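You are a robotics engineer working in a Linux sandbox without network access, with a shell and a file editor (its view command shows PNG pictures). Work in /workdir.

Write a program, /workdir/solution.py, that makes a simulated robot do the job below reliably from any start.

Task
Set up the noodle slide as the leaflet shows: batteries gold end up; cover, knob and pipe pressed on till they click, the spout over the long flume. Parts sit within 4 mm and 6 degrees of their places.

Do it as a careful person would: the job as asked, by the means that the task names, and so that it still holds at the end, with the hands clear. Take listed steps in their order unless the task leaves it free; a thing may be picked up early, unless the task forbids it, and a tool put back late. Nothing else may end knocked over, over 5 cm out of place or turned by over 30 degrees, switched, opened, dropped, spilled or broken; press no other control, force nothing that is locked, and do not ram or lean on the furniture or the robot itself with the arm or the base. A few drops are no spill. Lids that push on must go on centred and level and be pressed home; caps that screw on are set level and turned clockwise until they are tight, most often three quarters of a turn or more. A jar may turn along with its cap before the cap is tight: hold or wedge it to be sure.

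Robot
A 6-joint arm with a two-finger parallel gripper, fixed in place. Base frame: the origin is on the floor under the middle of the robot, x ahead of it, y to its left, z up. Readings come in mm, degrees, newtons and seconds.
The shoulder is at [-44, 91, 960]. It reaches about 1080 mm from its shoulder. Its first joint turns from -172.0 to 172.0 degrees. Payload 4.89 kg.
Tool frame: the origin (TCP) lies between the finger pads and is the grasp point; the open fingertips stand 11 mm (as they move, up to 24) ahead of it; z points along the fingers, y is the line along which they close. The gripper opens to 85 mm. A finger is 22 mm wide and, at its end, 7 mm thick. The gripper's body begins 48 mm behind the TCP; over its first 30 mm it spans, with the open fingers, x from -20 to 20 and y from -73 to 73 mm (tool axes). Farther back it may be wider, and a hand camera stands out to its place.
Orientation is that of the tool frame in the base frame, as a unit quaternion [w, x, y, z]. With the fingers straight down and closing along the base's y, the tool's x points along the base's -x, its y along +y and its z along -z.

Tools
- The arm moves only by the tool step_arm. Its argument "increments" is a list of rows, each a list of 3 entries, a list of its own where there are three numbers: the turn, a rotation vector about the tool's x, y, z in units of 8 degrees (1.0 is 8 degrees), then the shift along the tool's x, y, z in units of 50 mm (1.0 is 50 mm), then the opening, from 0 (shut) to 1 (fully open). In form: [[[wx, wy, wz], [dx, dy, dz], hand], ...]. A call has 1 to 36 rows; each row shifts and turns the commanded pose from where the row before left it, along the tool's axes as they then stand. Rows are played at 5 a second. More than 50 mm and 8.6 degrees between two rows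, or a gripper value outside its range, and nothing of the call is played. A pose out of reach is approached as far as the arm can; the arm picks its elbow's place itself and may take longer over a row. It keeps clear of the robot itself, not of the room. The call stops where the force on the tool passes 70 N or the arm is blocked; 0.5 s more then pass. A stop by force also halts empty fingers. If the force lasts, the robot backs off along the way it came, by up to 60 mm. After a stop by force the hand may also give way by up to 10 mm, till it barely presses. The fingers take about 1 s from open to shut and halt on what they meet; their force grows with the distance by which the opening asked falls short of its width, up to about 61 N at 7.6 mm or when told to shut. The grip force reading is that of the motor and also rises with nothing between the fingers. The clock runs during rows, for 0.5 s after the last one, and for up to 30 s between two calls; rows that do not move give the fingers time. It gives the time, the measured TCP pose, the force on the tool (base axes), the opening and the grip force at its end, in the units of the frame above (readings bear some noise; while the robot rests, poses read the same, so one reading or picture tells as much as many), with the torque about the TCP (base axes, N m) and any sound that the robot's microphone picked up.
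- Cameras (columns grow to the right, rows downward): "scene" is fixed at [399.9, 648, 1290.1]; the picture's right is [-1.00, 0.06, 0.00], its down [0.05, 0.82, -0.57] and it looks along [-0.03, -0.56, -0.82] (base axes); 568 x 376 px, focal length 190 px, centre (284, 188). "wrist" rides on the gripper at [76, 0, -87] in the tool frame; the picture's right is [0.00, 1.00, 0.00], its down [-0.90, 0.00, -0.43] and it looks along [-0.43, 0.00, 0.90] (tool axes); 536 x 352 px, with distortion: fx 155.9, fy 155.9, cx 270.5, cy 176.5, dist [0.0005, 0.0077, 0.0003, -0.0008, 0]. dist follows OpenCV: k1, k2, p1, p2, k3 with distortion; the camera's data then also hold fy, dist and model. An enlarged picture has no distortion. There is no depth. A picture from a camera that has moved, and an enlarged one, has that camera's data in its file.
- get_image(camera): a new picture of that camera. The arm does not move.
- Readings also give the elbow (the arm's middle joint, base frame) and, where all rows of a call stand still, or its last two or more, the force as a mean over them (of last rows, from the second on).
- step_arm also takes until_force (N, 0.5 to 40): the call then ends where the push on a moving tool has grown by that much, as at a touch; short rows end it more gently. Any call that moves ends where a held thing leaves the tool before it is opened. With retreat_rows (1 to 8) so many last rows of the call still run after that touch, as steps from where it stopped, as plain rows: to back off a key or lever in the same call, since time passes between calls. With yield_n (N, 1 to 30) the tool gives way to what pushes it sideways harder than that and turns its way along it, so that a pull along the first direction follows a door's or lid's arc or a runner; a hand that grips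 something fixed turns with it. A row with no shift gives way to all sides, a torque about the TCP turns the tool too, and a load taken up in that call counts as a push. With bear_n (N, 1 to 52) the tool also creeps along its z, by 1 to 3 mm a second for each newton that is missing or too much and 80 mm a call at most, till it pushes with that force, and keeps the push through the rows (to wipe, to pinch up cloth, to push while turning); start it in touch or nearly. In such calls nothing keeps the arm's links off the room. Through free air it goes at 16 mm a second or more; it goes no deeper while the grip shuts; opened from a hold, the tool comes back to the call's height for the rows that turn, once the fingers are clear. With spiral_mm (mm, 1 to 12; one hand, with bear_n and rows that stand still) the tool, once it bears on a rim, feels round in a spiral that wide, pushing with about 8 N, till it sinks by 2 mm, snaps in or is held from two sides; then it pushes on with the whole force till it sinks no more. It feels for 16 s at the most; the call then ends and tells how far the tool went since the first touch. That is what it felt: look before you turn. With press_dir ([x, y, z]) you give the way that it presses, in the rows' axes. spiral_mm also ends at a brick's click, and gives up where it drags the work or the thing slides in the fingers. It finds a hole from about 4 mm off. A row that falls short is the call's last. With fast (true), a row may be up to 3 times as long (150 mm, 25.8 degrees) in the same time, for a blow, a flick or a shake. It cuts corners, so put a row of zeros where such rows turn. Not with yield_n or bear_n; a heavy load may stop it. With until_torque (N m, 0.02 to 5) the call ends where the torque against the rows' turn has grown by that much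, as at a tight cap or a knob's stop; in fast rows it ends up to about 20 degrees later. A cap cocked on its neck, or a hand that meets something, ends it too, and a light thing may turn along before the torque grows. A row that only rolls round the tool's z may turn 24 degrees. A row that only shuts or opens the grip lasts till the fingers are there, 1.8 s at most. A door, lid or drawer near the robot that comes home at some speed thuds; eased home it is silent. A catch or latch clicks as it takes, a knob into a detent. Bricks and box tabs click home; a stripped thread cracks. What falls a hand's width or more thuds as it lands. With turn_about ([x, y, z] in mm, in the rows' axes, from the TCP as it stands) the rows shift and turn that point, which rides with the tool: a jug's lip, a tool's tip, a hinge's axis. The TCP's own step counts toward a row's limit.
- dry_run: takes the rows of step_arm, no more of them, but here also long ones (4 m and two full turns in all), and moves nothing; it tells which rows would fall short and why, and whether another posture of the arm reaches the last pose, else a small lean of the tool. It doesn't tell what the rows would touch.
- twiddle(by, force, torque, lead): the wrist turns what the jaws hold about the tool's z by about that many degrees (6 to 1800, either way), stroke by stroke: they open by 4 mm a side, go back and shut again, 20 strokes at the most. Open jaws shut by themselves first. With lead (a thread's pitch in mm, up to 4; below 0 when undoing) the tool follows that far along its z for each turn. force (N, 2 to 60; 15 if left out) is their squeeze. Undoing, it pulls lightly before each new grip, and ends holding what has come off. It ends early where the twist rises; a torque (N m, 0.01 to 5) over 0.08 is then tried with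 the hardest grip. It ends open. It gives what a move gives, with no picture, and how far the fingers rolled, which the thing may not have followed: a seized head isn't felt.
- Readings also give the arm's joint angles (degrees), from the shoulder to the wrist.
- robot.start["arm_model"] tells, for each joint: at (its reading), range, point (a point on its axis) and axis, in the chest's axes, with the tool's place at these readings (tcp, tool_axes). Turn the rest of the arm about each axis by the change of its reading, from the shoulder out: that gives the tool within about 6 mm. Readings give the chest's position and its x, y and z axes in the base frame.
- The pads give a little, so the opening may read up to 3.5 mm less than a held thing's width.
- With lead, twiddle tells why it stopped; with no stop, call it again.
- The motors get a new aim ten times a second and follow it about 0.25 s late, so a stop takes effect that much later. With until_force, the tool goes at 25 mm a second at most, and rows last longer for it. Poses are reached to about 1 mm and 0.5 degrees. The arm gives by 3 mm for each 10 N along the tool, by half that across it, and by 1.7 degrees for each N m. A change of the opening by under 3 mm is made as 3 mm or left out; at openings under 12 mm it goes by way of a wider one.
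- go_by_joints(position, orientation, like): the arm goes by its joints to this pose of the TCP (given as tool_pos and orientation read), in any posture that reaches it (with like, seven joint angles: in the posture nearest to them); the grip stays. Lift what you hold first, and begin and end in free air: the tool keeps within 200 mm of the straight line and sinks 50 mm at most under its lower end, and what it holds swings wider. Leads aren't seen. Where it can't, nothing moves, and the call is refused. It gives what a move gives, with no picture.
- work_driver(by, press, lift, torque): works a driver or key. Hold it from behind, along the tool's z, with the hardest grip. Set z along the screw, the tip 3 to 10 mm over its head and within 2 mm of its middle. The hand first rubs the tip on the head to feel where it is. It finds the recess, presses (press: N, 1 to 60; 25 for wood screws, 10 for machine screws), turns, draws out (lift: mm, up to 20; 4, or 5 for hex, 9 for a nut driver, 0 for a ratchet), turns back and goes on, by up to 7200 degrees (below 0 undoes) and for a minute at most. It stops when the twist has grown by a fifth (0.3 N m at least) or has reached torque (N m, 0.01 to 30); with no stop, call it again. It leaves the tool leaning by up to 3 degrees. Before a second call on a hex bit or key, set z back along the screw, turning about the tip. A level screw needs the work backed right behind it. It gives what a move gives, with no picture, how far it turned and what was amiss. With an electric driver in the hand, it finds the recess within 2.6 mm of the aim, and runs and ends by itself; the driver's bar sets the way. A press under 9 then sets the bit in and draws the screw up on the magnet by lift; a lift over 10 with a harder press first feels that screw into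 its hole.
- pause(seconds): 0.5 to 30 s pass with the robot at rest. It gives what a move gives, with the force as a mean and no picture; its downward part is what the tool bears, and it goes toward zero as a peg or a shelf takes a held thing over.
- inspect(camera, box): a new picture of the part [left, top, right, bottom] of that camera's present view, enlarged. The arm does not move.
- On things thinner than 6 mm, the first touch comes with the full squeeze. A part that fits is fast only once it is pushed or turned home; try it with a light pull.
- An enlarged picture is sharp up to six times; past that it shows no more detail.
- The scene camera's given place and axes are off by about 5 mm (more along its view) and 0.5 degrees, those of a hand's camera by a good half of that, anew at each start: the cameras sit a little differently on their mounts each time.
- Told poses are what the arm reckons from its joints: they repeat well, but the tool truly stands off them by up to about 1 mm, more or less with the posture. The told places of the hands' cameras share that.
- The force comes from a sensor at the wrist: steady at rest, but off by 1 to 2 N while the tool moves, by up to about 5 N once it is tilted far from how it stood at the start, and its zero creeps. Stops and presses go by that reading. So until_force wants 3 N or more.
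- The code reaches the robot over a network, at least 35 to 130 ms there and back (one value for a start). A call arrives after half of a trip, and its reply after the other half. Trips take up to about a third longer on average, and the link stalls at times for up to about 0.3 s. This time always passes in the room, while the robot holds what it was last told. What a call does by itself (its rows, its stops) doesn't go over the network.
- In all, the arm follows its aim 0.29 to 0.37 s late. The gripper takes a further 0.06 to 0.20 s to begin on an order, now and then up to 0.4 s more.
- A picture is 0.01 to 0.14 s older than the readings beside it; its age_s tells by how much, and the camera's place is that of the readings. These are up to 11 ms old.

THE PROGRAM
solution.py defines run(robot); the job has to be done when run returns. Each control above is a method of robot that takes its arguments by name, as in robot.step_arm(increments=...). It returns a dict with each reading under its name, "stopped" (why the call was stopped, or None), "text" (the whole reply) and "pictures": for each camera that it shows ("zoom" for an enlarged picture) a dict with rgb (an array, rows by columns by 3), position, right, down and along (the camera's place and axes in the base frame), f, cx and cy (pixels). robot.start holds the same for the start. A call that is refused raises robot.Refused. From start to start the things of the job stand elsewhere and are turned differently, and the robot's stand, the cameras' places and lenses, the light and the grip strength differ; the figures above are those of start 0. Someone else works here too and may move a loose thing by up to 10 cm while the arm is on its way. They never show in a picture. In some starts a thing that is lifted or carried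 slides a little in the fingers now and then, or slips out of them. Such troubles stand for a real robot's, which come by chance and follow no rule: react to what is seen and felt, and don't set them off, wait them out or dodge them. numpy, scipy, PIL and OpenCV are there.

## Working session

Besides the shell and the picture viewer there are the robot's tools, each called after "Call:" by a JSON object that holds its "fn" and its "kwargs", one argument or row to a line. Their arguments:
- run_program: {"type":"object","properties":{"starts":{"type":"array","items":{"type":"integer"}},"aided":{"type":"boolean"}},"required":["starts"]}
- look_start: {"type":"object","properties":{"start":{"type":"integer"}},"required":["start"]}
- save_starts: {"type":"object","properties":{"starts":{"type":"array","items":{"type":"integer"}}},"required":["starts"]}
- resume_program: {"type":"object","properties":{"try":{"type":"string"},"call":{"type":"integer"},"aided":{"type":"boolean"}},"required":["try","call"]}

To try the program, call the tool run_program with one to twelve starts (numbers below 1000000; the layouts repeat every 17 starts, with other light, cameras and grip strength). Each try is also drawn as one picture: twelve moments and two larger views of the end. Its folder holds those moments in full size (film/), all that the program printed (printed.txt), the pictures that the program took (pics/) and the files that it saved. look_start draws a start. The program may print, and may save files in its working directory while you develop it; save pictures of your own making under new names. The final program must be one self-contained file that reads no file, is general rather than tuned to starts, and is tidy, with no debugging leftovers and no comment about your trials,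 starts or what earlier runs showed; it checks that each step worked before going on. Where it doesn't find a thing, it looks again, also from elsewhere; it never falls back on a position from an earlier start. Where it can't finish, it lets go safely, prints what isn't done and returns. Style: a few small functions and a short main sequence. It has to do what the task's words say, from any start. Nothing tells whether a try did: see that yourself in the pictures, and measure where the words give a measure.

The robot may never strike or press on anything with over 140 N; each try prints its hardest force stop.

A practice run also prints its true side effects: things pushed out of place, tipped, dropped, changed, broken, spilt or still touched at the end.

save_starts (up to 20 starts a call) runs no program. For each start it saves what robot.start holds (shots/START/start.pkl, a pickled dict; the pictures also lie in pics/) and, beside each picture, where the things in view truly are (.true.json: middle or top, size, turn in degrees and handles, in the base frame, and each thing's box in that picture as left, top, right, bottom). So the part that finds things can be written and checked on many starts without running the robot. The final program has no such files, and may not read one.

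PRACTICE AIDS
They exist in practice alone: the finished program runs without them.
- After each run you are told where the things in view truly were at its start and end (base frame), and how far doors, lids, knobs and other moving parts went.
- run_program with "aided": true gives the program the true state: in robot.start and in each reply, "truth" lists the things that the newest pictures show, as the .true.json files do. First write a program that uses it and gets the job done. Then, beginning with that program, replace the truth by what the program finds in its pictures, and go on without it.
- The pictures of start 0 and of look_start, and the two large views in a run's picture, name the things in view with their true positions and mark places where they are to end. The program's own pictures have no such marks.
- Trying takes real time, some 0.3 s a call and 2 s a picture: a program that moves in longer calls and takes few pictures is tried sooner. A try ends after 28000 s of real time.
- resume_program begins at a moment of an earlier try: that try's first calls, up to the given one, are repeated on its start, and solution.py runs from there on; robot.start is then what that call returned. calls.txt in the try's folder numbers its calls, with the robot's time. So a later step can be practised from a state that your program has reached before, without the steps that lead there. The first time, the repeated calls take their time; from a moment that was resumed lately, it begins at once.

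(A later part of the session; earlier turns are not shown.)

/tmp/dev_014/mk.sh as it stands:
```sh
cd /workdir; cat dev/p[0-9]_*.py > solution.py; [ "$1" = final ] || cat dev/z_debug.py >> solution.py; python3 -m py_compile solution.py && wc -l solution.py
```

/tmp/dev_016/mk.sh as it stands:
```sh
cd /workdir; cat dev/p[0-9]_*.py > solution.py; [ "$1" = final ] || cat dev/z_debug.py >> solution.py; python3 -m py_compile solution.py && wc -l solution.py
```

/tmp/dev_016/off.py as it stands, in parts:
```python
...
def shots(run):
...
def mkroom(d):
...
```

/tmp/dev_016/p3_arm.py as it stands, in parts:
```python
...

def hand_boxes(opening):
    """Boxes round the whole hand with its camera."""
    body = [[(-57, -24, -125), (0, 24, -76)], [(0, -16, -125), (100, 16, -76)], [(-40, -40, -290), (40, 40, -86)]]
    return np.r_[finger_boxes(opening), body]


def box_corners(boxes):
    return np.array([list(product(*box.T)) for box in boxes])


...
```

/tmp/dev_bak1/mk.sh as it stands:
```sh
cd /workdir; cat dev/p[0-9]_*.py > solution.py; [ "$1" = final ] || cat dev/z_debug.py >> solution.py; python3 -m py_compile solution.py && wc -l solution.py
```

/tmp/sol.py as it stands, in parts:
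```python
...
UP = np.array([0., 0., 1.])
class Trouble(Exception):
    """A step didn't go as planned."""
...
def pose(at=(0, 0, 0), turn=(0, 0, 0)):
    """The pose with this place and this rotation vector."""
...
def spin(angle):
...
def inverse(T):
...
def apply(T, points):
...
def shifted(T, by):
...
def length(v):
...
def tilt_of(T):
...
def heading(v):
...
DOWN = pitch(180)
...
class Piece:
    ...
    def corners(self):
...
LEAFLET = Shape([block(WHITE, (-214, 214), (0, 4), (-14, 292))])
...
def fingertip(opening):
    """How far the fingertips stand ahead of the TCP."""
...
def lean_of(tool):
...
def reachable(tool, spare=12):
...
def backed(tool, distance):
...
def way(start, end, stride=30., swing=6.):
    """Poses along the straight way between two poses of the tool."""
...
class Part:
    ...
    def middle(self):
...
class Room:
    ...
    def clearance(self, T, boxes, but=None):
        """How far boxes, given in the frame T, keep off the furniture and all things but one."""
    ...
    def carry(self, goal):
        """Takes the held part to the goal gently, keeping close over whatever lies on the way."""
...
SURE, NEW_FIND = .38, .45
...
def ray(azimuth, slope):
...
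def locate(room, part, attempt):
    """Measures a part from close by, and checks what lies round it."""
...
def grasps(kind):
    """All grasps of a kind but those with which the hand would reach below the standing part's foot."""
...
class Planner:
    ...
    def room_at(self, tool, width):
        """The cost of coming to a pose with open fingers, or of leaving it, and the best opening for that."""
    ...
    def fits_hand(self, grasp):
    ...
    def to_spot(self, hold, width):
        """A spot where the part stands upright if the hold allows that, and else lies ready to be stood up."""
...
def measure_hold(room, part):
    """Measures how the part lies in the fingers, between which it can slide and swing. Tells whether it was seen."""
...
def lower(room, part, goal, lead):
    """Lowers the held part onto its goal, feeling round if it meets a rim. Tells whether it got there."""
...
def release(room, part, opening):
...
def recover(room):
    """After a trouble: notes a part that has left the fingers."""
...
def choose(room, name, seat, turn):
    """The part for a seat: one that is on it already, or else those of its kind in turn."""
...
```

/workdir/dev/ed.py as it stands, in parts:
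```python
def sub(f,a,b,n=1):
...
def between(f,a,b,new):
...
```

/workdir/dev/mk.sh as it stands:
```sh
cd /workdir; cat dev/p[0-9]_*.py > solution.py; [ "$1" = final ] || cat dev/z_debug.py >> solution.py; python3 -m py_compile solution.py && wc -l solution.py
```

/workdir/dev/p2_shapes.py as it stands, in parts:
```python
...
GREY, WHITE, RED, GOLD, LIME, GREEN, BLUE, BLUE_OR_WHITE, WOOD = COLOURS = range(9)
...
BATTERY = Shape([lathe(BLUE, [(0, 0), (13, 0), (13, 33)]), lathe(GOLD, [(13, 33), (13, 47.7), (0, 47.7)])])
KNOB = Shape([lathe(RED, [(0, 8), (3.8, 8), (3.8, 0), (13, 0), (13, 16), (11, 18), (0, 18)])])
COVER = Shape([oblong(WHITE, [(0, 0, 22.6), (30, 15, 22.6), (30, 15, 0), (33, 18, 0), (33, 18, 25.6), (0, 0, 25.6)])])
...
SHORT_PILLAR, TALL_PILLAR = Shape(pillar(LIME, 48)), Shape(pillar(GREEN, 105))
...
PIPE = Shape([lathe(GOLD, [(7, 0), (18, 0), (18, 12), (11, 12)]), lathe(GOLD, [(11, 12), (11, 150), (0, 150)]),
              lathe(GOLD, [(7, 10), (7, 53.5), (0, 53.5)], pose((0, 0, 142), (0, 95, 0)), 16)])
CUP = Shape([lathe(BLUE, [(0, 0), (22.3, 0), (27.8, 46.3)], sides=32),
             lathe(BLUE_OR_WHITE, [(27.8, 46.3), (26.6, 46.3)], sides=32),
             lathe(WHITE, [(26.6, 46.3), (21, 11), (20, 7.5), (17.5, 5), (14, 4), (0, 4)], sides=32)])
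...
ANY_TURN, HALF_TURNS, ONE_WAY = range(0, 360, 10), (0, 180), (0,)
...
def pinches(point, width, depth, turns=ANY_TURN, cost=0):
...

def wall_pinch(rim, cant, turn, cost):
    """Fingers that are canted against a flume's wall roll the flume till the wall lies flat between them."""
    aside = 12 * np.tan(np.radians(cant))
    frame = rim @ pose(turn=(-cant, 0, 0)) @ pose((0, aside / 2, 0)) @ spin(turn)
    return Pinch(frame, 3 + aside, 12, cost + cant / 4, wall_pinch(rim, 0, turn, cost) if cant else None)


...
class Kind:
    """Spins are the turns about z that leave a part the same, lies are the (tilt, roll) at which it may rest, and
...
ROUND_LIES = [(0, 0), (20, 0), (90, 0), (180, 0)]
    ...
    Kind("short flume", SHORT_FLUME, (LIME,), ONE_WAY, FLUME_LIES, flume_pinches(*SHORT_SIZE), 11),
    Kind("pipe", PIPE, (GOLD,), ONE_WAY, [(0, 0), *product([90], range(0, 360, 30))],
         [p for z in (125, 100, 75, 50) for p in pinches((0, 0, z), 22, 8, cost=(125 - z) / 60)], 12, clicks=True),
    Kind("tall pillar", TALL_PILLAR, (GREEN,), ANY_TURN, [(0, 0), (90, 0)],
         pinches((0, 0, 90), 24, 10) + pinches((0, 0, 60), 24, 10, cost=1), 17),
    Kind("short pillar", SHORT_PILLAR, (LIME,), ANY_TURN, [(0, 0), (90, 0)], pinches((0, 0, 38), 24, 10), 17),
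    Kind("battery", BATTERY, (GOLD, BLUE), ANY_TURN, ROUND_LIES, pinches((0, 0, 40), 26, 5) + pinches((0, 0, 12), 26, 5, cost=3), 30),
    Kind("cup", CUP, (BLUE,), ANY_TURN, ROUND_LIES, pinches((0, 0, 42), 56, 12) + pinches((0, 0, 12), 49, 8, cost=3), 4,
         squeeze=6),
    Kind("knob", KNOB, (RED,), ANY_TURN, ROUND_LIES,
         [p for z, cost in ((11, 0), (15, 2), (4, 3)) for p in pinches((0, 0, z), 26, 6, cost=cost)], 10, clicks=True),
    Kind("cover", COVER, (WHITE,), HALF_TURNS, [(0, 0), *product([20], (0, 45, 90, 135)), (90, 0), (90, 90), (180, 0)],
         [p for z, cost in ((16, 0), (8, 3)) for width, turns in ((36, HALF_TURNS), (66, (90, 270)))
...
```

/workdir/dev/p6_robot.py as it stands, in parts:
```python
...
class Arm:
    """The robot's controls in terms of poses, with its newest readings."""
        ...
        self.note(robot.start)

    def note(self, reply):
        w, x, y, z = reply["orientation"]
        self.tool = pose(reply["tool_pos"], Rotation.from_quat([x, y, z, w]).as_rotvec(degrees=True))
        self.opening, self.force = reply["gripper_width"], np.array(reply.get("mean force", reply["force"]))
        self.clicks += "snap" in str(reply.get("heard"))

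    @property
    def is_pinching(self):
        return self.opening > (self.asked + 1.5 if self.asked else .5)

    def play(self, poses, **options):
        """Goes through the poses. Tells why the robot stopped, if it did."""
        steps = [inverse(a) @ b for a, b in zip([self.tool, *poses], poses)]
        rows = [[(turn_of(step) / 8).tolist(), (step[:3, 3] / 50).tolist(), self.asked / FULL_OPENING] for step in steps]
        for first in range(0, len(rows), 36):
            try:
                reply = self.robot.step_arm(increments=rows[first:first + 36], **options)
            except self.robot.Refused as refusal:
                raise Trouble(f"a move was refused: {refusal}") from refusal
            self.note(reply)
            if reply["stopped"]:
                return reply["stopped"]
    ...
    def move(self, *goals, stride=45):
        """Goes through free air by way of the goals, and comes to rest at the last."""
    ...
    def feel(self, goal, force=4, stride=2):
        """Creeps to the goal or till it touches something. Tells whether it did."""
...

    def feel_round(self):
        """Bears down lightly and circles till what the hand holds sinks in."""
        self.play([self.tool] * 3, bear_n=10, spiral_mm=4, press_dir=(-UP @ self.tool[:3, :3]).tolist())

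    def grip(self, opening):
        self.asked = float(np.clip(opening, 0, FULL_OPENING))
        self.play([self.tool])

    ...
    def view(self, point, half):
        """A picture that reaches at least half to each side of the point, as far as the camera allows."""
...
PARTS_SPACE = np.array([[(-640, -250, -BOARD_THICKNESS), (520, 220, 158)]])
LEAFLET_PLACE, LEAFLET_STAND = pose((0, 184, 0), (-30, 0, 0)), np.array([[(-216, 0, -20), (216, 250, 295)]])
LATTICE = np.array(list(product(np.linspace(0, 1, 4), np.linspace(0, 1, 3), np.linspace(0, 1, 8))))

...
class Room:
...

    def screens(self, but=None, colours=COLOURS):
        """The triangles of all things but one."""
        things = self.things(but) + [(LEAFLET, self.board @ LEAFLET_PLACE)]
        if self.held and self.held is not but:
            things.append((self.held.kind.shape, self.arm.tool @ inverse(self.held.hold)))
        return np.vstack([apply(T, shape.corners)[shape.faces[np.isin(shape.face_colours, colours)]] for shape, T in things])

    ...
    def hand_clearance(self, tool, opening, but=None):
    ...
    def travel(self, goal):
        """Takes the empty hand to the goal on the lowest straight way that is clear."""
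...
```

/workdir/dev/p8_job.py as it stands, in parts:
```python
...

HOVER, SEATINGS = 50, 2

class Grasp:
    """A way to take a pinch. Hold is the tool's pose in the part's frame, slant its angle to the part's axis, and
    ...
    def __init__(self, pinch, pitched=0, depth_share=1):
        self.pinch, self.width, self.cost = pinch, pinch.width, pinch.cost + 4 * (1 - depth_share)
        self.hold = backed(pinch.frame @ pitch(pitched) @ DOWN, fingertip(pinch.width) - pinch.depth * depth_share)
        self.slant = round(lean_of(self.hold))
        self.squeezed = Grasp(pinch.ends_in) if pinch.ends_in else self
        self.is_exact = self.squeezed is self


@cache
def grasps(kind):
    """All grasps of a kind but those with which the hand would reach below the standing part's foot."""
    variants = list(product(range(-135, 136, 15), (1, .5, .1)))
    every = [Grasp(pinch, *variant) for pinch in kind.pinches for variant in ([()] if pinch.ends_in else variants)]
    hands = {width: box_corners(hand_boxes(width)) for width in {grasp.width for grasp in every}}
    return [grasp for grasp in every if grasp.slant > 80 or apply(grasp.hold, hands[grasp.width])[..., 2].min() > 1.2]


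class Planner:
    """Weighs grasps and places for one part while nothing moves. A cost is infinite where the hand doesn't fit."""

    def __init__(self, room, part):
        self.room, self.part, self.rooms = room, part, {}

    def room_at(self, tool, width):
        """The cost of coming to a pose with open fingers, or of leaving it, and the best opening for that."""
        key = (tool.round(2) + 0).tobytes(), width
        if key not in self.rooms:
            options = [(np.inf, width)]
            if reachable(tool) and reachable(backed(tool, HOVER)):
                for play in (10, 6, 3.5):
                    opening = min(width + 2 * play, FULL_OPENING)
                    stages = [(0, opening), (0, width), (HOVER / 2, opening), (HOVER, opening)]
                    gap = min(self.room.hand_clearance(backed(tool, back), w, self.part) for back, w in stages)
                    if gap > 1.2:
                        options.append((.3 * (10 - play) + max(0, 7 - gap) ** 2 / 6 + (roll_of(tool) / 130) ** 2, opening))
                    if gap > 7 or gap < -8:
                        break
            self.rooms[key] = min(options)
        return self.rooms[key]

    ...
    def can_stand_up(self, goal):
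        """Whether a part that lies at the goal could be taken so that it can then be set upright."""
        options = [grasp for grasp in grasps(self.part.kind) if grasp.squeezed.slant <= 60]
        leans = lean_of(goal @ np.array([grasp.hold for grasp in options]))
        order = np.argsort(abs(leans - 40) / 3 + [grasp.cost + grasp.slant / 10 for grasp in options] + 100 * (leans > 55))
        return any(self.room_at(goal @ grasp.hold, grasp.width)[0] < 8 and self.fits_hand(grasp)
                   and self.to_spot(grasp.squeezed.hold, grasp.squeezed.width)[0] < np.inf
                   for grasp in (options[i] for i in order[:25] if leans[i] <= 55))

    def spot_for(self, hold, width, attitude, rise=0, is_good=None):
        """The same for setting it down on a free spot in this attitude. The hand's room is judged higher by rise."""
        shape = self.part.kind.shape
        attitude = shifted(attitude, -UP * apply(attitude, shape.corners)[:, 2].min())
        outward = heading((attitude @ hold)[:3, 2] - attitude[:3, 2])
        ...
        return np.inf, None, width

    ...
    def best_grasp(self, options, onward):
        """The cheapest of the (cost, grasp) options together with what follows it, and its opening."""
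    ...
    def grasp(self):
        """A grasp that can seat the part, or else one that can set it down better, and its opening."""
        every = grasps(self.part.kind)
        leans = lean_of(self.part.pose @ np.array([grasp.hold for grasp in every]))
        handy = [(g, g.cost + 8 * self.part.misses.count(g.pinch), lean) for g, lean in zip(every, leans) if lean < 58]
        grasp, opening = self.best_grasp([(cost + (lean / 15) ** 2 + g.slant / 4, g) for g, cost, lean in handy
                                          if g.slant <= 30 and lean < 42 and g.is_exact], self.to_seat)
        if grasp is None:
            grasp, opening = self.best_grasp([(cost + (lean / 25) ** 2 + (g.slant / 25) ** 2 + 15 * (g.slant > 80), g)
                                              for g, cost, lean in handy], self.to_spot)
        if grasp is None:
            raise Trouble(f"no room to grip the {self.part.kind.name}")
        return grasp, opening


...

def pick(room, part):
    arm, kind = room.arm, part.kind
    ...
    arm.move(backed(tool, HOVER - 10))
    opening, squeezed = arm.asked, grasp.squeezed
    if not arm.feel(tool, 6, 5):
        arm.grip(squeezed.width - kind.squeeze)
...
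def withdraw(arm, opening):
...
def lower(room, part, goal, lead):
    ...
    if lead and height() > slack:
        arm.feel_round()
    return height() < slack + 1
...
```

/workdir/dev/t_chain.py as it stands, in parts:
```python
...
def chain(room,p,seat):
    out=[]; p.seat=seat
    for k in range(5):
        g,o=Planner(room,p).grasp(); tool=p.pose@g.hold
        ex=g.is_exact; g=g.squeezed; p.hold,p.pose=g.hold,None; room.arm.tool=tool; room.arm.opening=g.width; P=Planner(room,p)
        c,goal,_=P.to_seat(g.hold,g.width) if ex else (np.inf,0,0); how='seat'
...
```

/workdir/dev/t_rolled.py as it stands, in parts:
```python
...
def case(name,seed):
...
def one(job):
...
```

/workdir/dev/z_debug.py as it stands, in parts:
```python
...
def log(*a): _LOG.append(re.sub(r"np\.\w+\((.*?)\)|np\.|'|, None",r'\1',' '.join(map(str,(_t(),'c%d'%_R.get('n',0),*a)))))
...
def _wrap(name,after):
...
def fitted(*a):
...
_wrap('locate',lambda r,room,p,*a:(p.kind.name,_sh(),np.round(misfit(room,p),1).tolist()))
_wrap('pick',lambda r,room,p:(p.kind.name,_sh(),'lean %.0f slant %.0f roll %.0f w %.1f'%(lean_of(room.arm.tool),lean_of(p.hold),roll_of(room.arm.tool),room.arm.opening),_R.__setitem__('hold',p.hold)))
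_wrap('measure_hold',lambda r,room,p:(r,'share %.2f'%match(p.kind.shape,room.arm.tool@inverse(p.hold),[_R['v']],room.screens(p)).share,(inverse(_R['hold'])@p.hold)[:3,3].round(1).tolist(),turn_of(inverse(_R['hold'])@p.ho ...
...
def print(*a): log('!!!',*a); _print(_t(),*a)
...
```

View /workdir/v.png

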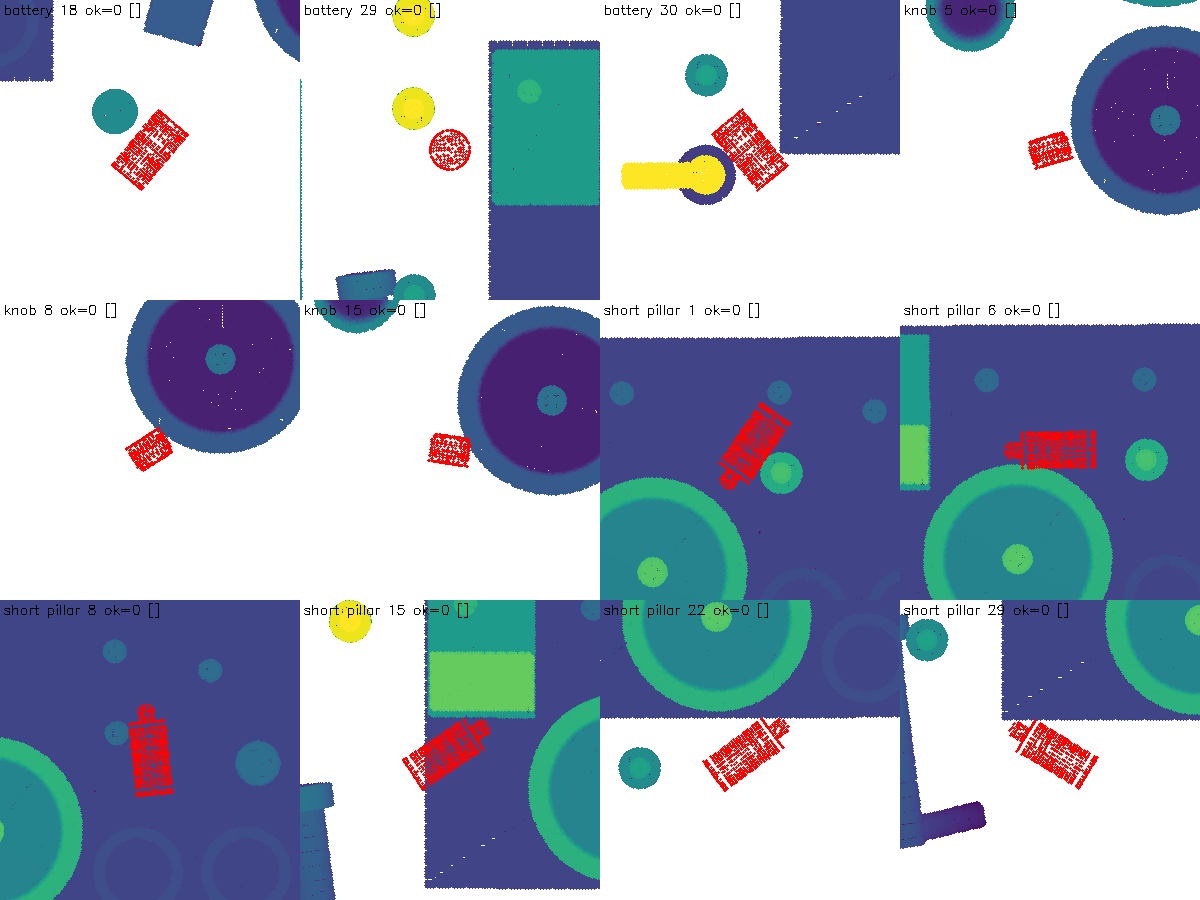

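```bash
cd /workdir/dev && cp -r /workdir/dev /tmp/dev_018 && cat ed.py && export OMP_NUM_THREADS=1 && cat > a_tmp.py <<'E'
from ed import *
sub('p2_shapes.py','''def wall_pinch(''','''def round_pinches(width, depth, costs):
    """Pinches from all sides of a round part, at the heights for which costs are given."""
    return [pinch for z, cost in costs.items() for pinch in pinches((0, 0, z), width, depth, cost=cost)]


def wall_pinch(''')
between('p2_shapes.py','''    Kind("pipe", PIPE''','''    Kind("cover", COVER''','''    Kind("pipe", PIPE, (GOLD,), ONE_WAY, [(0, 0), *product([90], range(0, 360, 30))],
         round_pinches(22, 8, {125: 0, 100: .4, 75: .8, 50: 1.2, 28: 3}), 12, clicks=True),
    Kind("tall pillar", TALL_PILLAR, (GREEN,), ANY_TURN, [(0, 0), (90, 0)],
         round_pinches(24, 10, {90: 0, 60: 1, 32: 2, 8: 3}), 17),
    Kind("short pillar", SHORT_PILLAR, (LIME,), ANY_TURN, [(0, 0), (90, 0)],
         round_pinches(24, 10, {38: 0, 22: 2, 6: 3}), 17),
    Kind("battery", BATTERY, (GOLD, BLUE), ANY_TURN, ROUND_LIES, round_pinches(26, 5, {40: 0, 26: 2, 10: 3}), 30),
    Kind("cup", CUP, (BLUE,), ANY_TURN, ROUND_LIES, round_pinches(56, 12, {42: 0}) + round_pinches(49, 8, {12: 3}), 4,
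         squeeze=6),
    Kind("knob", KNOB, (RED,), ANY_TURN, ROUND_LIES, round_pinches(26, 6, {11: 0, 15: 2, 4: 3}), 10, clicks=True),
''')
E
python3 a_tmp.py; sed -n 185,225p p2_shapes.py
```

```text
def sub(f,a,b,n=1):
    f='/workdir/dev/'+f; s=open(f).read(); assert s.count(a)>=1,(f,a); assert n==0 or s.count(a)==n,(f,a,s.count(a)); open(f,'w').write(s.replace(a,b))
def between(f,a,b,new):
    f='/workdir/dev/'+f; s=open(f).read(); i=s.index(a); j=s.index(b,i) if b else len(s); open(f,'w').write(s[:i]+new+s[j:])
    frame = rim @ pose(turn=(-cant, 0, 0)) @ pose((0, aside / 2, 0)) @ spin(turn)
    return Pinch(frame, 3 + aside, 12, cost + cant / 4, wall_pinch(rim, 0, turn, cost) if cant else None)


def flume_pinches(back, front, span):
    """Across the trough; for a flume that lies far off or has fallen over, also on a wall or on a foot."""
    found = [pinch for x in (-span / 2, span / 2) for pinch in pinches((x, 0, 7), 30, 7, (90, 270), 6)]
    for x in (13, -20, 46, -50, 76, back + 18, front - 14):
        found += pinches((x, 0, 44 - .105 * x), 38, 12, HALF_TURNS, abs(x - 13) / 12)
        for side, cant, turn in product(HALF_TURNS, (19, 34), HALF_TURNS):
            rim = TROUGH @ pose((x, 0, 0)) @ spin(side) @ pose((0, 17.8, 0), (-6, 0, 0))
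            found.append(wall_pinch(rim, cant, turn, abs(x - 13) / 12))
    return found


@dataclass(eq=False)
class Kind:
    """Spins are the turns about z that leave a part the same, lies are the (tilt, roll) at which it may rest, and
    lead is how far it goes down into its seat."""
    name: str
    shape: Shape
    colours: tuple
    spins: tuple
    lies: list
    pinches: list
    lead: float
    clicks: bool = False
    squeeze: float = 10


ROUND_LIES = [(0, 0), (20, 0), (90, 0), (180, 0)]
FLUME_LIES = [(0, 0), (85, 90), (85, -90), (180, 0)]
KINDS = {kind.name: kind for kind in [
    Kind("basin", BASIN, (GOLD,), ANY_TURN, [(0, 0), (180, 0)],
         [Pinch(spin(turn) @ p.frame, 3, 12) for turn in ANY_TURN for p in pinches((0, 58.5, 40), 3, 12, HALF_TURNS)], 4),
    Kind("strainer", STRAINER, (WHITE,), ANY_TURN, [(0, 0), (170, 0)], pinches((0, 0, 26), 16, 12), 25),
    Kind("long flume", LONG_FLUME, (GREEN,), ONE_WAY, FLUME_LIES, flume_pinches(*LONG_SIZE), 11),
    Kind("short flume", SHORT_FLUME, (LIME,), ONE_WAY, FLUME_LIES, flume_pinches(*SHORT_SIZE), 11),
    Kind("pipe", PIPE, (GOLD,), ONE_WAY, [(0, 0), *product([90], range(0, 360, 30))],
         round_pinches(22, 8, {125: 0, 100: .4, 75: .8, 50: 1.2, 28: 3}), 12, clicks=True),
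    Kind("tall pillar", TALL_PILLAR, (GREEN,), ANY_TURN, [(0, 0), (90, 0)],
```

```bash
cd /workdir/dev && export OMP_NUM_THREADS=1 && cat > a_tmp.py <<'E'
from ed import *
sub('p6_robot.py','''LEAFLET_PLACE, LEAFLET_STAND = pose((0, 184, 0), (-30, 0, 0)), np.array([[(-216, 0, -20), (216, 250, 295)]])
''','''LEAFLET_PLACE = pose((0, 184, 0), (-30, 0, 0))
LEAFLET_STAND = np.array([[(-216, 0, -20), (216, 25, 295)], [(-145, 0, -20), (145, 250, 295)]])
''')
sub('p6_robot.py','''    def screens(self, but=None, colours=COLOURS):
        """The triangles of all things but one."""
        things = self.things(but) + [(LEAFLET, self.board @ LEAFLET_PLACE)]
''','''    @property
    def leaflet(self):
        return LEAFLET, self.board @ LEAFLET_PLACE

    def screens(self, but=None, colours=COLOURS):
        """The triangles of all things but one."""
        things = [*self.things(but), self.leaflet]
''')
sub('p8_job.py','''        """A grasp that can seat the part, or else one that can set it down better, and its opening."""''',
 '''        """A grasp that can seat the part, or else one that can set it down better, or None; and its opening."""''')
sub('p8_job.py','''        if grasp is None:
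            grasp, opening = self.best_grasp([(cost + (lean / 25) ** 2 + (g.slant / 25) ** 2 + 15 * (g.slant > 80), g)
                                              for g, cost, lean in handy], self.to_spot)
        if grasp is None:
            raise Trouble(f"no room to grip the {self.part.kind.name}")
        return grasp, opening
''','''        if grasp:
            return grasp, opening
        return self.best_grasp([(cost + (lean / 25) ** 2 + (g.slant / 25) ** 2 + 15 * (g.slant > 80), g)
                                for g, cost, lean in handy], self.to_spot)

    def strokes(self):
        """Level strokes along the part's top, the one that takes it furthest into the open first. What rolls under
        the fingers goes half as far as they do."""
        room, shape, T = self.room, self.part.kind.shape, self.part.pose
        skin = apply(T, shape.skin[::5])
        around = np.vstack([apply(at, other.skin) for other, at in [*room.things(self.part), room.leaflet]])
        around = KDTree(around[around[:, 2] > skin[:, 2].min() + 6])
        rolling = np.cross(T[:3, 2], UP) * (self.part.kind.spins == ANY_TURN)

        def gain(stroke):
            shift = stroke - rolling * (rolling @ stroke) / 2
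            gaps = np.array([around.query(skin + shift * share)[0] for share in (0, .3, .6, 1)]).clip(max=30)
            outward = np.diff(abs(apply(inverse(room.board), [T[:3, 3], T[:3, 3] + shift])[:, 1]).clip(100))[0]
            is_blocked = gaps.min() < min(gaps[0].min(), 4) - 1
            return gaps[-1].mean() - gaps[0].mean() - outward / 4 - 100 * is_blocked

        gains = {azimuth: gain(ray(azimuth, 0) * STROKE) for azimuth in range(0, 360, 15)}
        return [ray(azimuth, 0) * STROKE for azimuth in sorted(gains, key=gains.get, reverse=True) if gains[azimuth] > .3]

    def drag(self):
        """The poses between which the shut fingers can draw the part away from what lies round it."""
        skin = apply(self.part.pose, self.part.kind.shape.skin)
        top = skin[np.argmax(skin[:, 2] - length(skin - self.part.middle) ** 2 / 2000)]
        for stroke, lean in product(self.strokes(), (0, 20)):
            for azimuth, turn in product(range(0, 360, 45) if lean else [0], (0, 180, 45, -45, 135, -135, 90, -90)):
                tip = pose(top - stroke / 4, ray(azimuth, 0) * lean) @ spin(heading(stroke) + turn) @ DOWN
                first = backed(tip, fingertip(0))
                tools = [backed(first, HOVER), first, shifted(first, stroke / 2), shifted(first, stroke)]
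                if all(reachable(T) and self.room.hand_clearance(T, 0, self.part) > 1.5 for T in tools):
                    return first, tools[-1]
        raise Trouble(f"no room to grip the {self.part.kind.name}")
''')
sub('p8_job.py','HOVER, SEATINGS = 50, 2','HOVER, STROKE, SEATINGS = 50, 26, 2')
sub('t_chain.py','''    for k in range(5):
        g,o=Planner(room,p).grasp(); tool=p.pose@g.hold
''','''    for k in range(9):
        g,o=Planner(room,p).grasp()
        if g is None:
            a,b=Planner(room,p).drag(); s=(b-a)[:3,3]; roll=np.cross(p.pose[:3,2],UP)*(p.kind.spins==ANY_TURN)
            p.pose=shifted(p.pose,s-roll*(roll@s)/2); out.append('drag%.0f/%.0f'%(heading(s),lean_of(a))); continue
        tool=p.pose@g.hold
''')
E
python3 a_tmp.py; cat > a_tmp.py <<'E'
from t_rolled import *
D=shots('018_start82'); r=mkroom(D[182]); p=[p for p in r.parts if p.kind.name=='cup' and p not in r.installed][0]
print(chain(r,p,p.seat))
cases=[('battery',18),('battery',29),('battery',30),('knob',5),('knob',8),('knob',15),('short pillar',1),('short pillar',6),('short pillar',8),('short pillar',15),('short pillar',22),('short pillar',29)]
with Pool(2) as pool:
    for x in pool.imap(one,cases): print(*x,flush=True)
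E
timeout 550 python3 a_tmp.py
```

```text
['w56 s60 l31>(674,-80)t0', 'w56 s0 l0>SEAT']
battery 18 137 (90, 0) [236.0, -157.0, 13.0] r423 drag-60/0 w26 s60 l30>(516,700)t0 w26 s0 l0>SEAT 12
battery 29 137 (180, 0) [-198.0, 39.0, 24.0] r791 drag150/0 w26 s135 l45>(516,20)t90 w26 s60 l30>(516,-20)t0 w26 s0 l0>SEAT 29
battery 30 62 (90, 0) [-192.0, -109.0, 13.0] r573 drag-135/20 w26 s105 l18>(615,-39)t90 w26 s45 l45>(615,-39)t0 w26 s0 l0>SEAT 34
knob 5 76 (90, 0) [291.0, -66.0, 13.0] r462 drag90/0 w26 s90 l20>(527,60)t90 w26 s60 l30>(467,60)t0 w26 s0 l0>SEAT 14
knob 8 76 (90, 0) [320.0, -107.0, 13.0] r421 drag105/20 w26 s90 l20>(527,60)t90 w26 s60 l30>(467,60)t0 w26 s0 l0>SEAT 16
knob 15 137 (90, 0) [300.0, -77.0, 13.0] r498 drag120/0 w26 s90 l0>(546,60)t90 w26 s60 l30>(516,20)t0 w26 s0 l0>SEAT 10
short pillar 1 67 (90, 0) [25.0, 37.0, 28.0] r650 FAIL no room to grip the short pillar 113
short pillar 6 67 (90, 0) [-18.0, 28.0, 28.0] r658 drag75/20 drag-45/20 drag-30/0 w24 s75 l25>(573,-104)t0 w24 s0 l0>SEAT 86
short pillar 8 76 (90, 0) [68.0, 9.0, 28.0] r584 drag-135/0 w24 s45 l45>(557,-20)t0 w24 s0 l0>SEAT 106
```

```bash
cd /workdir/dev && export OMP_NUM_THREADS=1 && cat > a_tmp.py <<'E'
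from t_rolled import *
import pstats
room,p,seat,run,lie=case('short pillar',8); P=Planner(room,p)
t=time.process_time(); G=grasps(p.kind); print(len(G),time.process_time()-t)
ok=[g for g in G if lean_of(p.pose@g.hold)<58 and P.room_at(p.pose@g.hold,g.width)[0]<np.inf and P.fits_hand(g)]
print(len(ok),time.process_time()-t)
for g in ok[:40:4]:
    t=time.process_time(); r=P.to_spot(g.hold,g.width)[0]; print(g.slant,g.pinch.frame[2,3],round(g.cost,1),round(lean_of(p.pose@g.hold)),r,round(time.process_time()-t,1))
E
timeout 550 python3 a_tmp.py
```

```text
4536 0.1415399559999999
25 6.555453187
105 22.0 4.0 15 inf 24.1
90 22.0 5.6 0 inf 2.3
90 22.0 4.0 10 inf 24.1
105 6.0 5.0 15 inf 2.6
90 6.0 6.6 0 inf 1.2
105 6.0 6.6 18 inf 2.1
90 6.0 6.6 20 inf 2.5
```

```bash
cd /workdir/dev && export OMP_NUM_THREADS=1 && cat > a_tmp.py <<'E'
from ed import *
sub('p3_arm.py','''def hand_boxes(opening):''','''@cache
def hand_boxes(opening):''')
sub('p3_arm.py','''def box_corners(boxes):
    return np.array([list(product(*box.T)) for box in boxes])
''','''def box_corners(boxes):
    return np.where(np.array(list(product((False, True), repeat=3))), boxes[:, 1:], boxes[:, :1])
''')
between('p8_job.py','''        self.is_exact = self.squeezed is self''','''class Planner:''','''        self.is_exact = self.squeezed is self
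        self.corners = apply(self.hold, box_corners(hand_boxes(self.width + 2 * PLAYS[-1])))


@cache
def grasps(kind):
    """All grasps of a kind but those with which the hand would reach below the standing part's foot."""
    variants = list(product(range(-135, 136, 15), (1, .5, .1)))
    every = [Grasp(pinch, *variant) for pinch in kind.pinches for variant in ([()] if pinch.ends_in else variants)]
    return [grasp for grasp in every if grasp.slant > 80 or grasp.corners[..., 2].min() > MARGIN]


def grasps_from_above(kind, T):
    """The grasps, with their leans, in which the hand keeps off the floor under a part at this pose."""
    every, floor = grasps(kind), (kind.shape.corners @ T[2, :3]).min()
    leans = lean_of(T @ np.array([grasp.hold for grasp in every]))
    return [(g, lean) for g, lean in zip(every, leans) if lean < 58 and (g.corners @ T[2, :3]).min() > floor + MARGIN]


''')
sub('p8_job.py','HOVER, STROKE, SEATINGS = 50, 26, 2','HOVER, STROKE, MARGIN, PLAYS, SEATINGS = 50, 26, 1.2, (10, 6, 3.5), 2')
sub('p8_job.py','for play in (10, 6, 3.5):','for play in PLAYS:')
sub('p8_job.py','if gap > 1.2:','if gap > MARGIN:')
sub('p8_job.py','self.part) > 1.5 for T in tools','self.part) > MARGIN for T in tools')
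between('p8_job.py','''        options = [grasp for grasp in grasps(self.part.kind) if grasp.squeezed.slant <= 60]''','''    def spot_for''','''        options = [(abs(lean - 40) / 3 + grasp.cost + grasp.slant / 10, grasp)
                   for grasp, lean in grasps_from_above(self.part.kind, goal) if grasp.squeezed.slant <= 60 and lean <= 55]
        return any(self.room_at(goal @ grasp.hold, grasp.width)[0] < 8 and self.fits_hand(grasp)
                   and self.to_spot(grasp.squeezed.hold, grasp.squeezed.width)[0] < np.inf
                   for _, grasp in sorted(options, key=lambda option: option[0])[:15])

''')
between('p8_job.py','''        every = grasps(self.part.kind)
        leans = lean_of(self.part.pose''','''        grasp, opening = self.best_grasp([(cost + (lean / 15)''','''        handy = [(g, g.cost + 8 * self.part.misses.count(g.pinch), lean)
                 for g, lean in grasps_from_above(self.part.kind, self.part.pose)]
''')
sub('p8_job.py','''        """The same for setting it down on a free spot in this attitude. The hand's room is judged higher by rise."""''',
'''        """The cost, goal and opening for setting it down in this attitude. The hand's room is judged higher by rise."""''')
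E
python3 a_tmp.py; cat > a_tmp.py <<'E'
from t_rolled import *
cases=[('battery',18),('battery',29),('battery',30),('knob',5),('knob',8),('knob',15),('short pillar',1),('short pillar',6),('short pillar',8),('short pillar',15),('short pillar',22),('short pillar',29)]
with Pool(2) as pool:
    for x in pool.imap(one,cases): print(*x,flush=True)
E
timeout 550 python3 a_tmp.py
```

```text
battery 18 137 (90, 0) [236.0, -157.0, 13.0] r423 drag-60/0 w26 s60 l30>(516,700)t0 w26 s0 l0>SEAT 7
battery 29 137 (180, 0) [-198.0, 39.0, 24.0] r791 drag150/0 w26 s135 l45>(516,20)t90 w26 s60 l30>(516,-20)t0 w26 s0 l0>SEAT 22
battery 30 62 (90, 0) [-192.0, -109.0, 13.0] r573 drag-135/20 w26 s105 l18>(586,401)t90 w26 s60 l31>(615,-39)t0 w26 s0 l0>SEAT 19
knob 5 76 (90, 0) [291.0, -66.0, 13.0] r462 drag90/0 w26 s90 l20>(527,60)t90 w26 s60 l30>(467,60)t0 w26 s0 l0>SEAT 7
knob 8 76 (90, 0) [320.0, -107.0, 13.0] r421 drag105/0 w26 s90 l20>(527,60)t90 w26 s60 l30>(467,60)t0 w26 s0 l0>SEAT 7
knob 15 137 (90, 0) [300.0, -77.0, 13.0] r498 drag120/0 w26 s90 l0>(546,60)t90 w26 s60 l30>(516,20)t0 w26 s0 l0>SEAT 5
short pillar 1 67 (90, 0) [25.0, 37.0, 28.0] r650 w24 s90 l20>(542,15)t90 w24 s60 l30>(542,15)t0 w24 s0 l0>SEAT 2
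short pillar 6 67 (90, 0) [-18.0, 28.0, 28.0] r658 drag75/20 drag-45/20 w24 s90 l20>(542,15)t90 w24 s60 l30>(542,15)t0 w24 s0 l0>SEAT 9
short pillar 8 76 (90, 0) [68.0, 9.0, 28.0] r584 w24 s90 l10>(557,-20)t90 w24 s75 l15>(557,-60)t0 w24 s0 l0>SEAT 2
short pillar 15 137 (90, 0) [-155.0, -19.0, 28.0] r719 w24 s90 l0>(546,60)t90 w24 s75 l15>(546,-60)t0 w24 s0 l0>SEAT 4
short pillar 22 76 (90, 0) [-18.0, -133.0, 12.0] r505 w24 s90 l20>(557,-20)t90 w24 s75 l15>(557,-60)t0 w24 s0 l0>SEAT 4
short pillar 29 137 (90, 0) [-140.0, -132.0, 12.0] r625 w24 s90 l10>(546,60)t90 w24 s60 l30>(546,20)t0 w24 s0 l0>SEAT 3
```

```bash
cd /workdir/dev && export OMP_NUM_THREADS=1 && cat > a_tmp.py <<'E'
from ed import *
between('p8_job.py','''def pick(room, part):''','''    opening, squeezed = arm.asked''','''def approach(room, part, hold):
    """Goes to hover before the pose at which the tool has this hold, and measures the part again. Tells that pose."""
    arm, shape = room.arm, part.kind.shape
    room.travel(backed(part.pose @ hold, HOVER))
    views = [arm.view(part.middle, shape.radius + 15)]
    found = fitted(shape, part.pose, views, room.screens(part), 4, (3, 3, .1, .1, .1, 3))
    if found.share < SURE or length(apply(found.pose, shape.middle) - part.middle) > 4:
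        raise Trouble(f"the {part.kind.name} has moved")
    part.pose = found.pose
    arm.move(backed(part.pose @ hold, HOVER - 10))
    return part.pose @ hold


def drag_out(room, part):
    """Draws a part that can't be gripped into the open, with the shut fingers bearing lightly on its top."""
    arm = room.arm
    start, stroke = Planner(room, part).drag()
    arm.grip(0)
    tool = approach(room, part, inverse(part.pose) @ start)
    if arm.feel(backed(tool, -4), 3):
        arm.bear(way(arm.tool, shifted(arm.tool, stroke), 2), 5)
    withdraw(arm, 0)


def pick(room, part):
    arm, kind = room.arm, part.kind
    grasp, opening = Planner(room, part).grasp()
    if grasp is None:
        return drag_out(room, part)
    arm.asked, squeezed = opening, grasp.squeezed
    tool = approach(room, part, grasp.hold)
''')
sub('p8_job.py','''    opening, squeezed = arm.asked, grasp.squeezed
''','')
sub('p8_job.py','''        """The poses between which the shut fingers can draw the part away from what lies round it."""''','''        """The pose and the stroke with which the shut fingers can draw the part away from what lies round it."""''')
sub('p8_job.py','return first, tools[-1]','return first, stroke')
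between('p6_robot.py','''    def feel_round(self):''','''    def grip(''','''    def bear(self, poses, force, **options):
        """Goes through the poses, bearing down with this force."""
        self.play(poses, bear_n=force, press_dir=(-UP @ self.tool[:3, :3]).tolist(), **options)

''')
sub('p8_job.py','arm.feel_round()','arm.bear([arm.tool] * 3, 10, spiral_mm=4)')
sub('t_chain.py','a,b=Planner(room,p).drag(); s=(b-a)[:3,3];','a,s=Planner(room,p).drag();')
sub('z_debug.py',"""_wrap('pick',lambda r,room,p:(p.kind.name,""","""_wrap('drag_out',lambda r,room,p:(p.kind.name,room.arm.tool[:3,3].round(1).tolist()))
_bear=Arm.bear
def bear(s,poses,f,**k):
    a=s.tool; _bear(s,poses,f,**k)
    if not k: log('   bear went',(s.tool-a)[:3,3].round(1).tolist(),'F',s.force.round(1).tolist(),'lean %.0f'%lean_of(a))
Arm.bear=bear
_wrap('pick',lambda r,room,p:p.hold is not None and (p.kind.name,""")
E
python3 a_tmp.py; sed -n '/^def approach/,/^def withdraw/p' p8_job.py; cat /workdir/dev/rep.py; (timeout 3000 python3 t_rolled.py 40 > /tmp/rolled.txt 2>&1 &)
```

```text
def approach(room, part, hold):
    """Goes to hover before the pose at which the tool has this hold, and measures the part again. Tells that pose."""
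    arm, shape = room.arm, part.kind.shape
    room.travel(backed(part.pose @ hold, HOVER))
    views = [arm.view(part.middle, shape.radius + 15)]
    found = fitted(shape, part.pose, views, room.screens(part), 4, (3, 3, .1, .1, .1, 3))
    if found.share < SURE or length(apply(found.pose, shape.middle) - part.middle) > 4:
        raise Trouble(f"the {part.kind.name} has moved")
    part.pose = found.pose
    arm.move(backed(part.pose @ hold, HOVER - 10))
    return part.pose @ hold


def drag_out(room, part):
    """Draws a part that can't be gripped into the open, with the shut fingers bearing lightly on its top."""
    arm = room.arm
    start, stroke = Planner(room, part).drag()
    arm.grip(0)
    tool = approach(room, part, inverse(part.pose) @ start)
    if arm.feel(backed(tool, -4), 3):
        arm.bear(way(arm.tool, shifted(arm.tool, stroke), 2), 5)
    withdraw(arm, 0)


def pick(room, part):
    arm, kind = room.arm, part.kind
    grasp, opening = Planner(room, part).grasp()
    if grasp is None:
        return drag_out(room, part)
    arm.asked, squeezed = opening, grasp.squeezed
    tool = approach(room, part, grasp.hold)
    if not arm.feel(tool, 6, 5):
        arm.grip(squeezed.width - kind.squeeze)
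        if arm.is_pinching and squeezed.width - 4.5 < arm.opening < grasp.width + 2.5:
            x, _, z = apply(inverse(tool), arm.tool[:3, 3])
            part.pose, part.hold, part.has_clicked = None, squeezed.hold @ pose((x, 0, z)), False
            part.deliveries = 0 if grasp.is_exact else SEATINGS
            return
    part.misses.append(grasp.pinch)
    withdraw(arm, opening)
    raise Trouble(f"the fingers missed the {kind.name}")


def withdraw(arm, opening):
import sys,glob,re
# anomalies of a batch of runs
for d in sorted(glob.glob(f'/workdir/runs/{sys.argv[1]}*'),key=lambda d:int(d.split('start')[-1].split('_')[0])):
    L=open(d+'/log.txt').read().split('\n'); s=int(d.split('start')[-1].split('_')[0]); print('==',d.split('/')[-1],'layout',s%17,'picks',sum(' pick ' in l for l in L),'spirals',sum('sank' in l for l in L),open(d+'/printed.txt').read().split('\n')[-2][:40])
    for l in L:
        m=re.search(r'share (\d\.\d+)',l); w=l.split()
        bad='!!!' in l and 'set up' not in l or 'False' in l or 'TEXT' in l or 'None' in l or 'Error' in l or 'File' in l or (m and float(m[1])<.5) or ('heard' in l and 'snap' not in l) or ('stop ' in l and 'sank' not in l)
        if bad: print('  ',l[:int(sys.argv[2]) if len(sys.argv)>2 else 130])
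```

```bash
cd /workdir/dev && cat > z_scene.py <<'E'


# ---- practice only: lays parts down beside obstacles before their step
_install=install; _laid=set()
def _gap(room,part,T):
    skin=apply(T,part.kind.shape.skin); o=np.vstack([apply(A,s.skin) for s,A in [*room.things(part),room.leaflet]]); o=o[o[:,2]>skin[:,2].min()+6]
    d,i=KDTree(o).query(skin); k=d.argmin(); return d[k],o[i[k]]-skin[k]
def _lay_plan(room,part,rng):
    P=Planner(room,part); sh=part.kind.shape
    G=[g for g,l in grasps_from_above(part.kind,part.pose) if g.slant==45 and g.is_exact]
    for j in rng.permutation(len(G))[:150]:
        g=G[j]; c,o=P.room_at(part.pose@g.hold,g.width)
        if c>4 or not P.fits_hand(g): continue
        lying=min((pose(turn=g.hold[:3,1]*t) for t in (-90,90)),key=lambda T:lean_of(T@g.hold))
        if np.ptp(apply(lying,sh.corners)[:,2])>60: continue
        for _ in range(60):
            at=apply(room.base,(rng.uniform(-230,230),rng.uniform(-150,150),0)); x,y,_=apply(inverse(room.base),at); u,v,_=apply(inverse(room.board),at)
            on=abs(x)<145 and abs(y)<90
            if not on and abs(x)<190 and abs(y)<128 or abs(v)>150: continue
            T=pose(at)@spin(rng.uniform(0,360))@lying@pose(-sh.middle); T=shifted(T,UP*(room.base[2,3]+16*on-apply(T,sh.corners)[:,2].min()))
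            if not reachable(shifted(T@g.hold,UP*40)) or P.room_at(shifted(T@g.hold,UP*1),g.width)[0]>9: continue
            if 8<_gap(room,part,T)[0]<30 and room.clearance(shifted(T,UP*30),sh.box[None],part)>15: return g,o,T,P.room_at(shifted(T@g.hold,UP*1),g.width)[1]
def install(room,name,seat):
    rng=np.random.default_rng(int(room.base[0,3]*1000)+len(room.installed))
    if name in ('battery','knob','short pillar','tall pillar','cup','pipe') and name not in _laid and rng.random()<.75:
        _laid.add(name); keep=Planner.grasp,Planner.strokes
        try:
            part=choose(room,name,seat,0); locate(room,part,0); plan=tilt_of(part.pose)<5 and _lay_plan(room,part,rng)
            if plan:
                g,o,T,o2=plan; Planner.grasp=lambda s:(g,o); pick(room,part); Planner.grasp=keep[0]
                room.carry(shifted(T@part.hold,UP*30)); measure_hold(room,part); lower(room,part,T,0); release(room,part,o2)
                for k in range(4):
                    locate(room,part,0); d,v=_gap(room,part,part.pose); log('SCENE',name,'gap %.1f'%d,part.middle.round(1).tolist())
                    if d<4 or k==3: break
                    side=np.cross(part.pose[:3,2],UP); side/=length(side); side*=np.sign(side@v)
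                    s=side*min(STROKE,2*d) if abs(side@v)>.5*d and name!='pipe' else ray(heading(v),0)*min(STROKE,d)
                    log('SCENE stroke',s.round(1).tolist(),'axis',part.pose[:3,2].round(2).tolist())
                    Planner.strokes=lambda _:[s]; drag_out(room,part); Planner.strokes=keep[1]
        except Trouble as e:
            log('SCENE trouble',e); recover(room)
        finally: Planner.grasp,Planner.strokes=keep
        log('SCENE done',name)
    _install(room,name,seat)
E
sleep 500; cat /tmp/rolled.txt
```

```text
== basin bad 19/40 picks 1.00 cpu 1.4 max 4
   1 67 (180, 0) [118.0, 29.0, 40.0] r616 FAIL no room to grip the basin 0
   2 82 (180, 0) [142.0, 38.0, 40.0] r565 FAIL no room to grip the basin 0
   4 76 (180, 0) [123.0, 36.0, 40.0] r590 FAIL no room to grip the basin 0
   6 67 (180, 0) [345.0, 127.0, 24.0] r705 FAIL no room to grip the basin 2
   7 137 (180, 0) [314.0, 73.0, 24.0] r649 FAIL no room to grip the basin 2
   9 66 (180, 0) [355.0, 94.0, 24.0] r652 FAIL no room to grip the basin 1
   10 76 (180, 0) [327.0, 77.0, 24.0] r605 FAIL no room to grip the basin 1
   15 137 (180, 0) [32.0, 44.0, 40.0] r675 FAIL no room to grip the basin 0
== strainer bad 18/40 picks 1.00 cpu 1.0 max 2
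   0 82 (170, 0) [372.0, -76.0, 19.0] r480 FAIL no room to grip the strainer 1
   1 67 (170, 0) [286.0, -77.0, 19.0] r496 FAIL no room to grip the strainer 1
   5 76 (170, 0) [321.0, -36.0, 19.0] r492 FAIL no room to grip the strainer 1
   6 67 (170, 0) [385.0, -72.0, 19.0] r517 FAIL no room to grip the strainer 1
   9 66 (170, 0) [357.0, -31.0, 19.0] r536 FAIL no room to grip the strainer 1
   10 76 (170, 0) [313.0, -93.0, 19.0] r435 FAIL no room to grip the strainer 1
   12 73 (170, 0) [72.0, -74.0, 35.0] r532 FAIL no room to grip the strainer 1
   16 67 (170, 0) [240.0, -83.0, 19.0] r489 FAIL no room to grip the strainer 1
== long flume bad 3/40 picks 2.22 cpu 1.4 max 8
   4 76 (180, 0) [-266.0, -55.0, 30.0] r735 FAIL no room to grip the long flume 2
   16 67 (85, -90) [11.0, 97.0, 36.0] r712 FAIL no room to grip the long flume 2
   29 137 (85, -90) [-242.0, 109.0, 20.0] r873 FAIL no room to grip the long flume 8
== short flume bad 0/40 picks 2.12 cpu 1.4 max 4
== pipe bad 0/40 picks 1.93 cpu 1.8 max 9
== tall pillar bad 1/40 picks 1.69 cpu 2.2 max 12
   31 67 (90, 0) [-293.0, 97.0, 12.0] r863 FAIL no room to grip the tall pillar 2
== short pillar bad 1/40 picks 1.74 cpu 2.5 max 21
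   37 63 (90, 0) [-227.0, 6.0, 12.0] r608 FAIL no room to grip the short pillar 5
== battery bad 2/40 picks 1.82 cpu 4.1 max 38
   17 76 (90, 0) [-129.0, 75.0, 29.0] r738 FAIL no room to grip the battery 2
   34 62 (180, 0) [-54.0, -38.0, 40.0] r551 FAIL no room to grip the battery 38
== cup bad 0/40 picks 1.70 cpu 1.6 max 5
== knob bad 0/40 picks 2.12 cpu 7.2 max 32
```

```bash
cd /workdir && tail -9 /tmp/rolled.txt; sh dev/mk.sh && cat dev/z_scene.py >> solution.py && python3 -m py_compile solution.py
```

```text
== tall pillar bad 1/40 picks 1.69 cpu 2.2 max 12
   31 67 (90, 0) [-293.0, 97.0, 12.0] r863 FAIL no room to grip the tall pillar 2
== short pillar bad 1/40 picks 1.74 cpu 2.5 max 21
   37 63 (90, 0) [-227.0, 6.0, 12.0] r608 FAIL no room to grip the short pillar 5
== battery bad 2/40 picks 1.82 cpu 4.1 max 38
   17 76 (90, 0) [-129.0, 75.0, 29.0] r738 FAIL no room to grip the battery 2
   34 62 (180, 0) [-54.0, -38.0, 40.0] r551 FAIL no room to grip the battery 38
== cup bad 0/40 picks 1.70 cpu 1.6 max 5
== knob bad 0/40 picks 2.12 cpu 7.2 max 32
1775 solution.py
```

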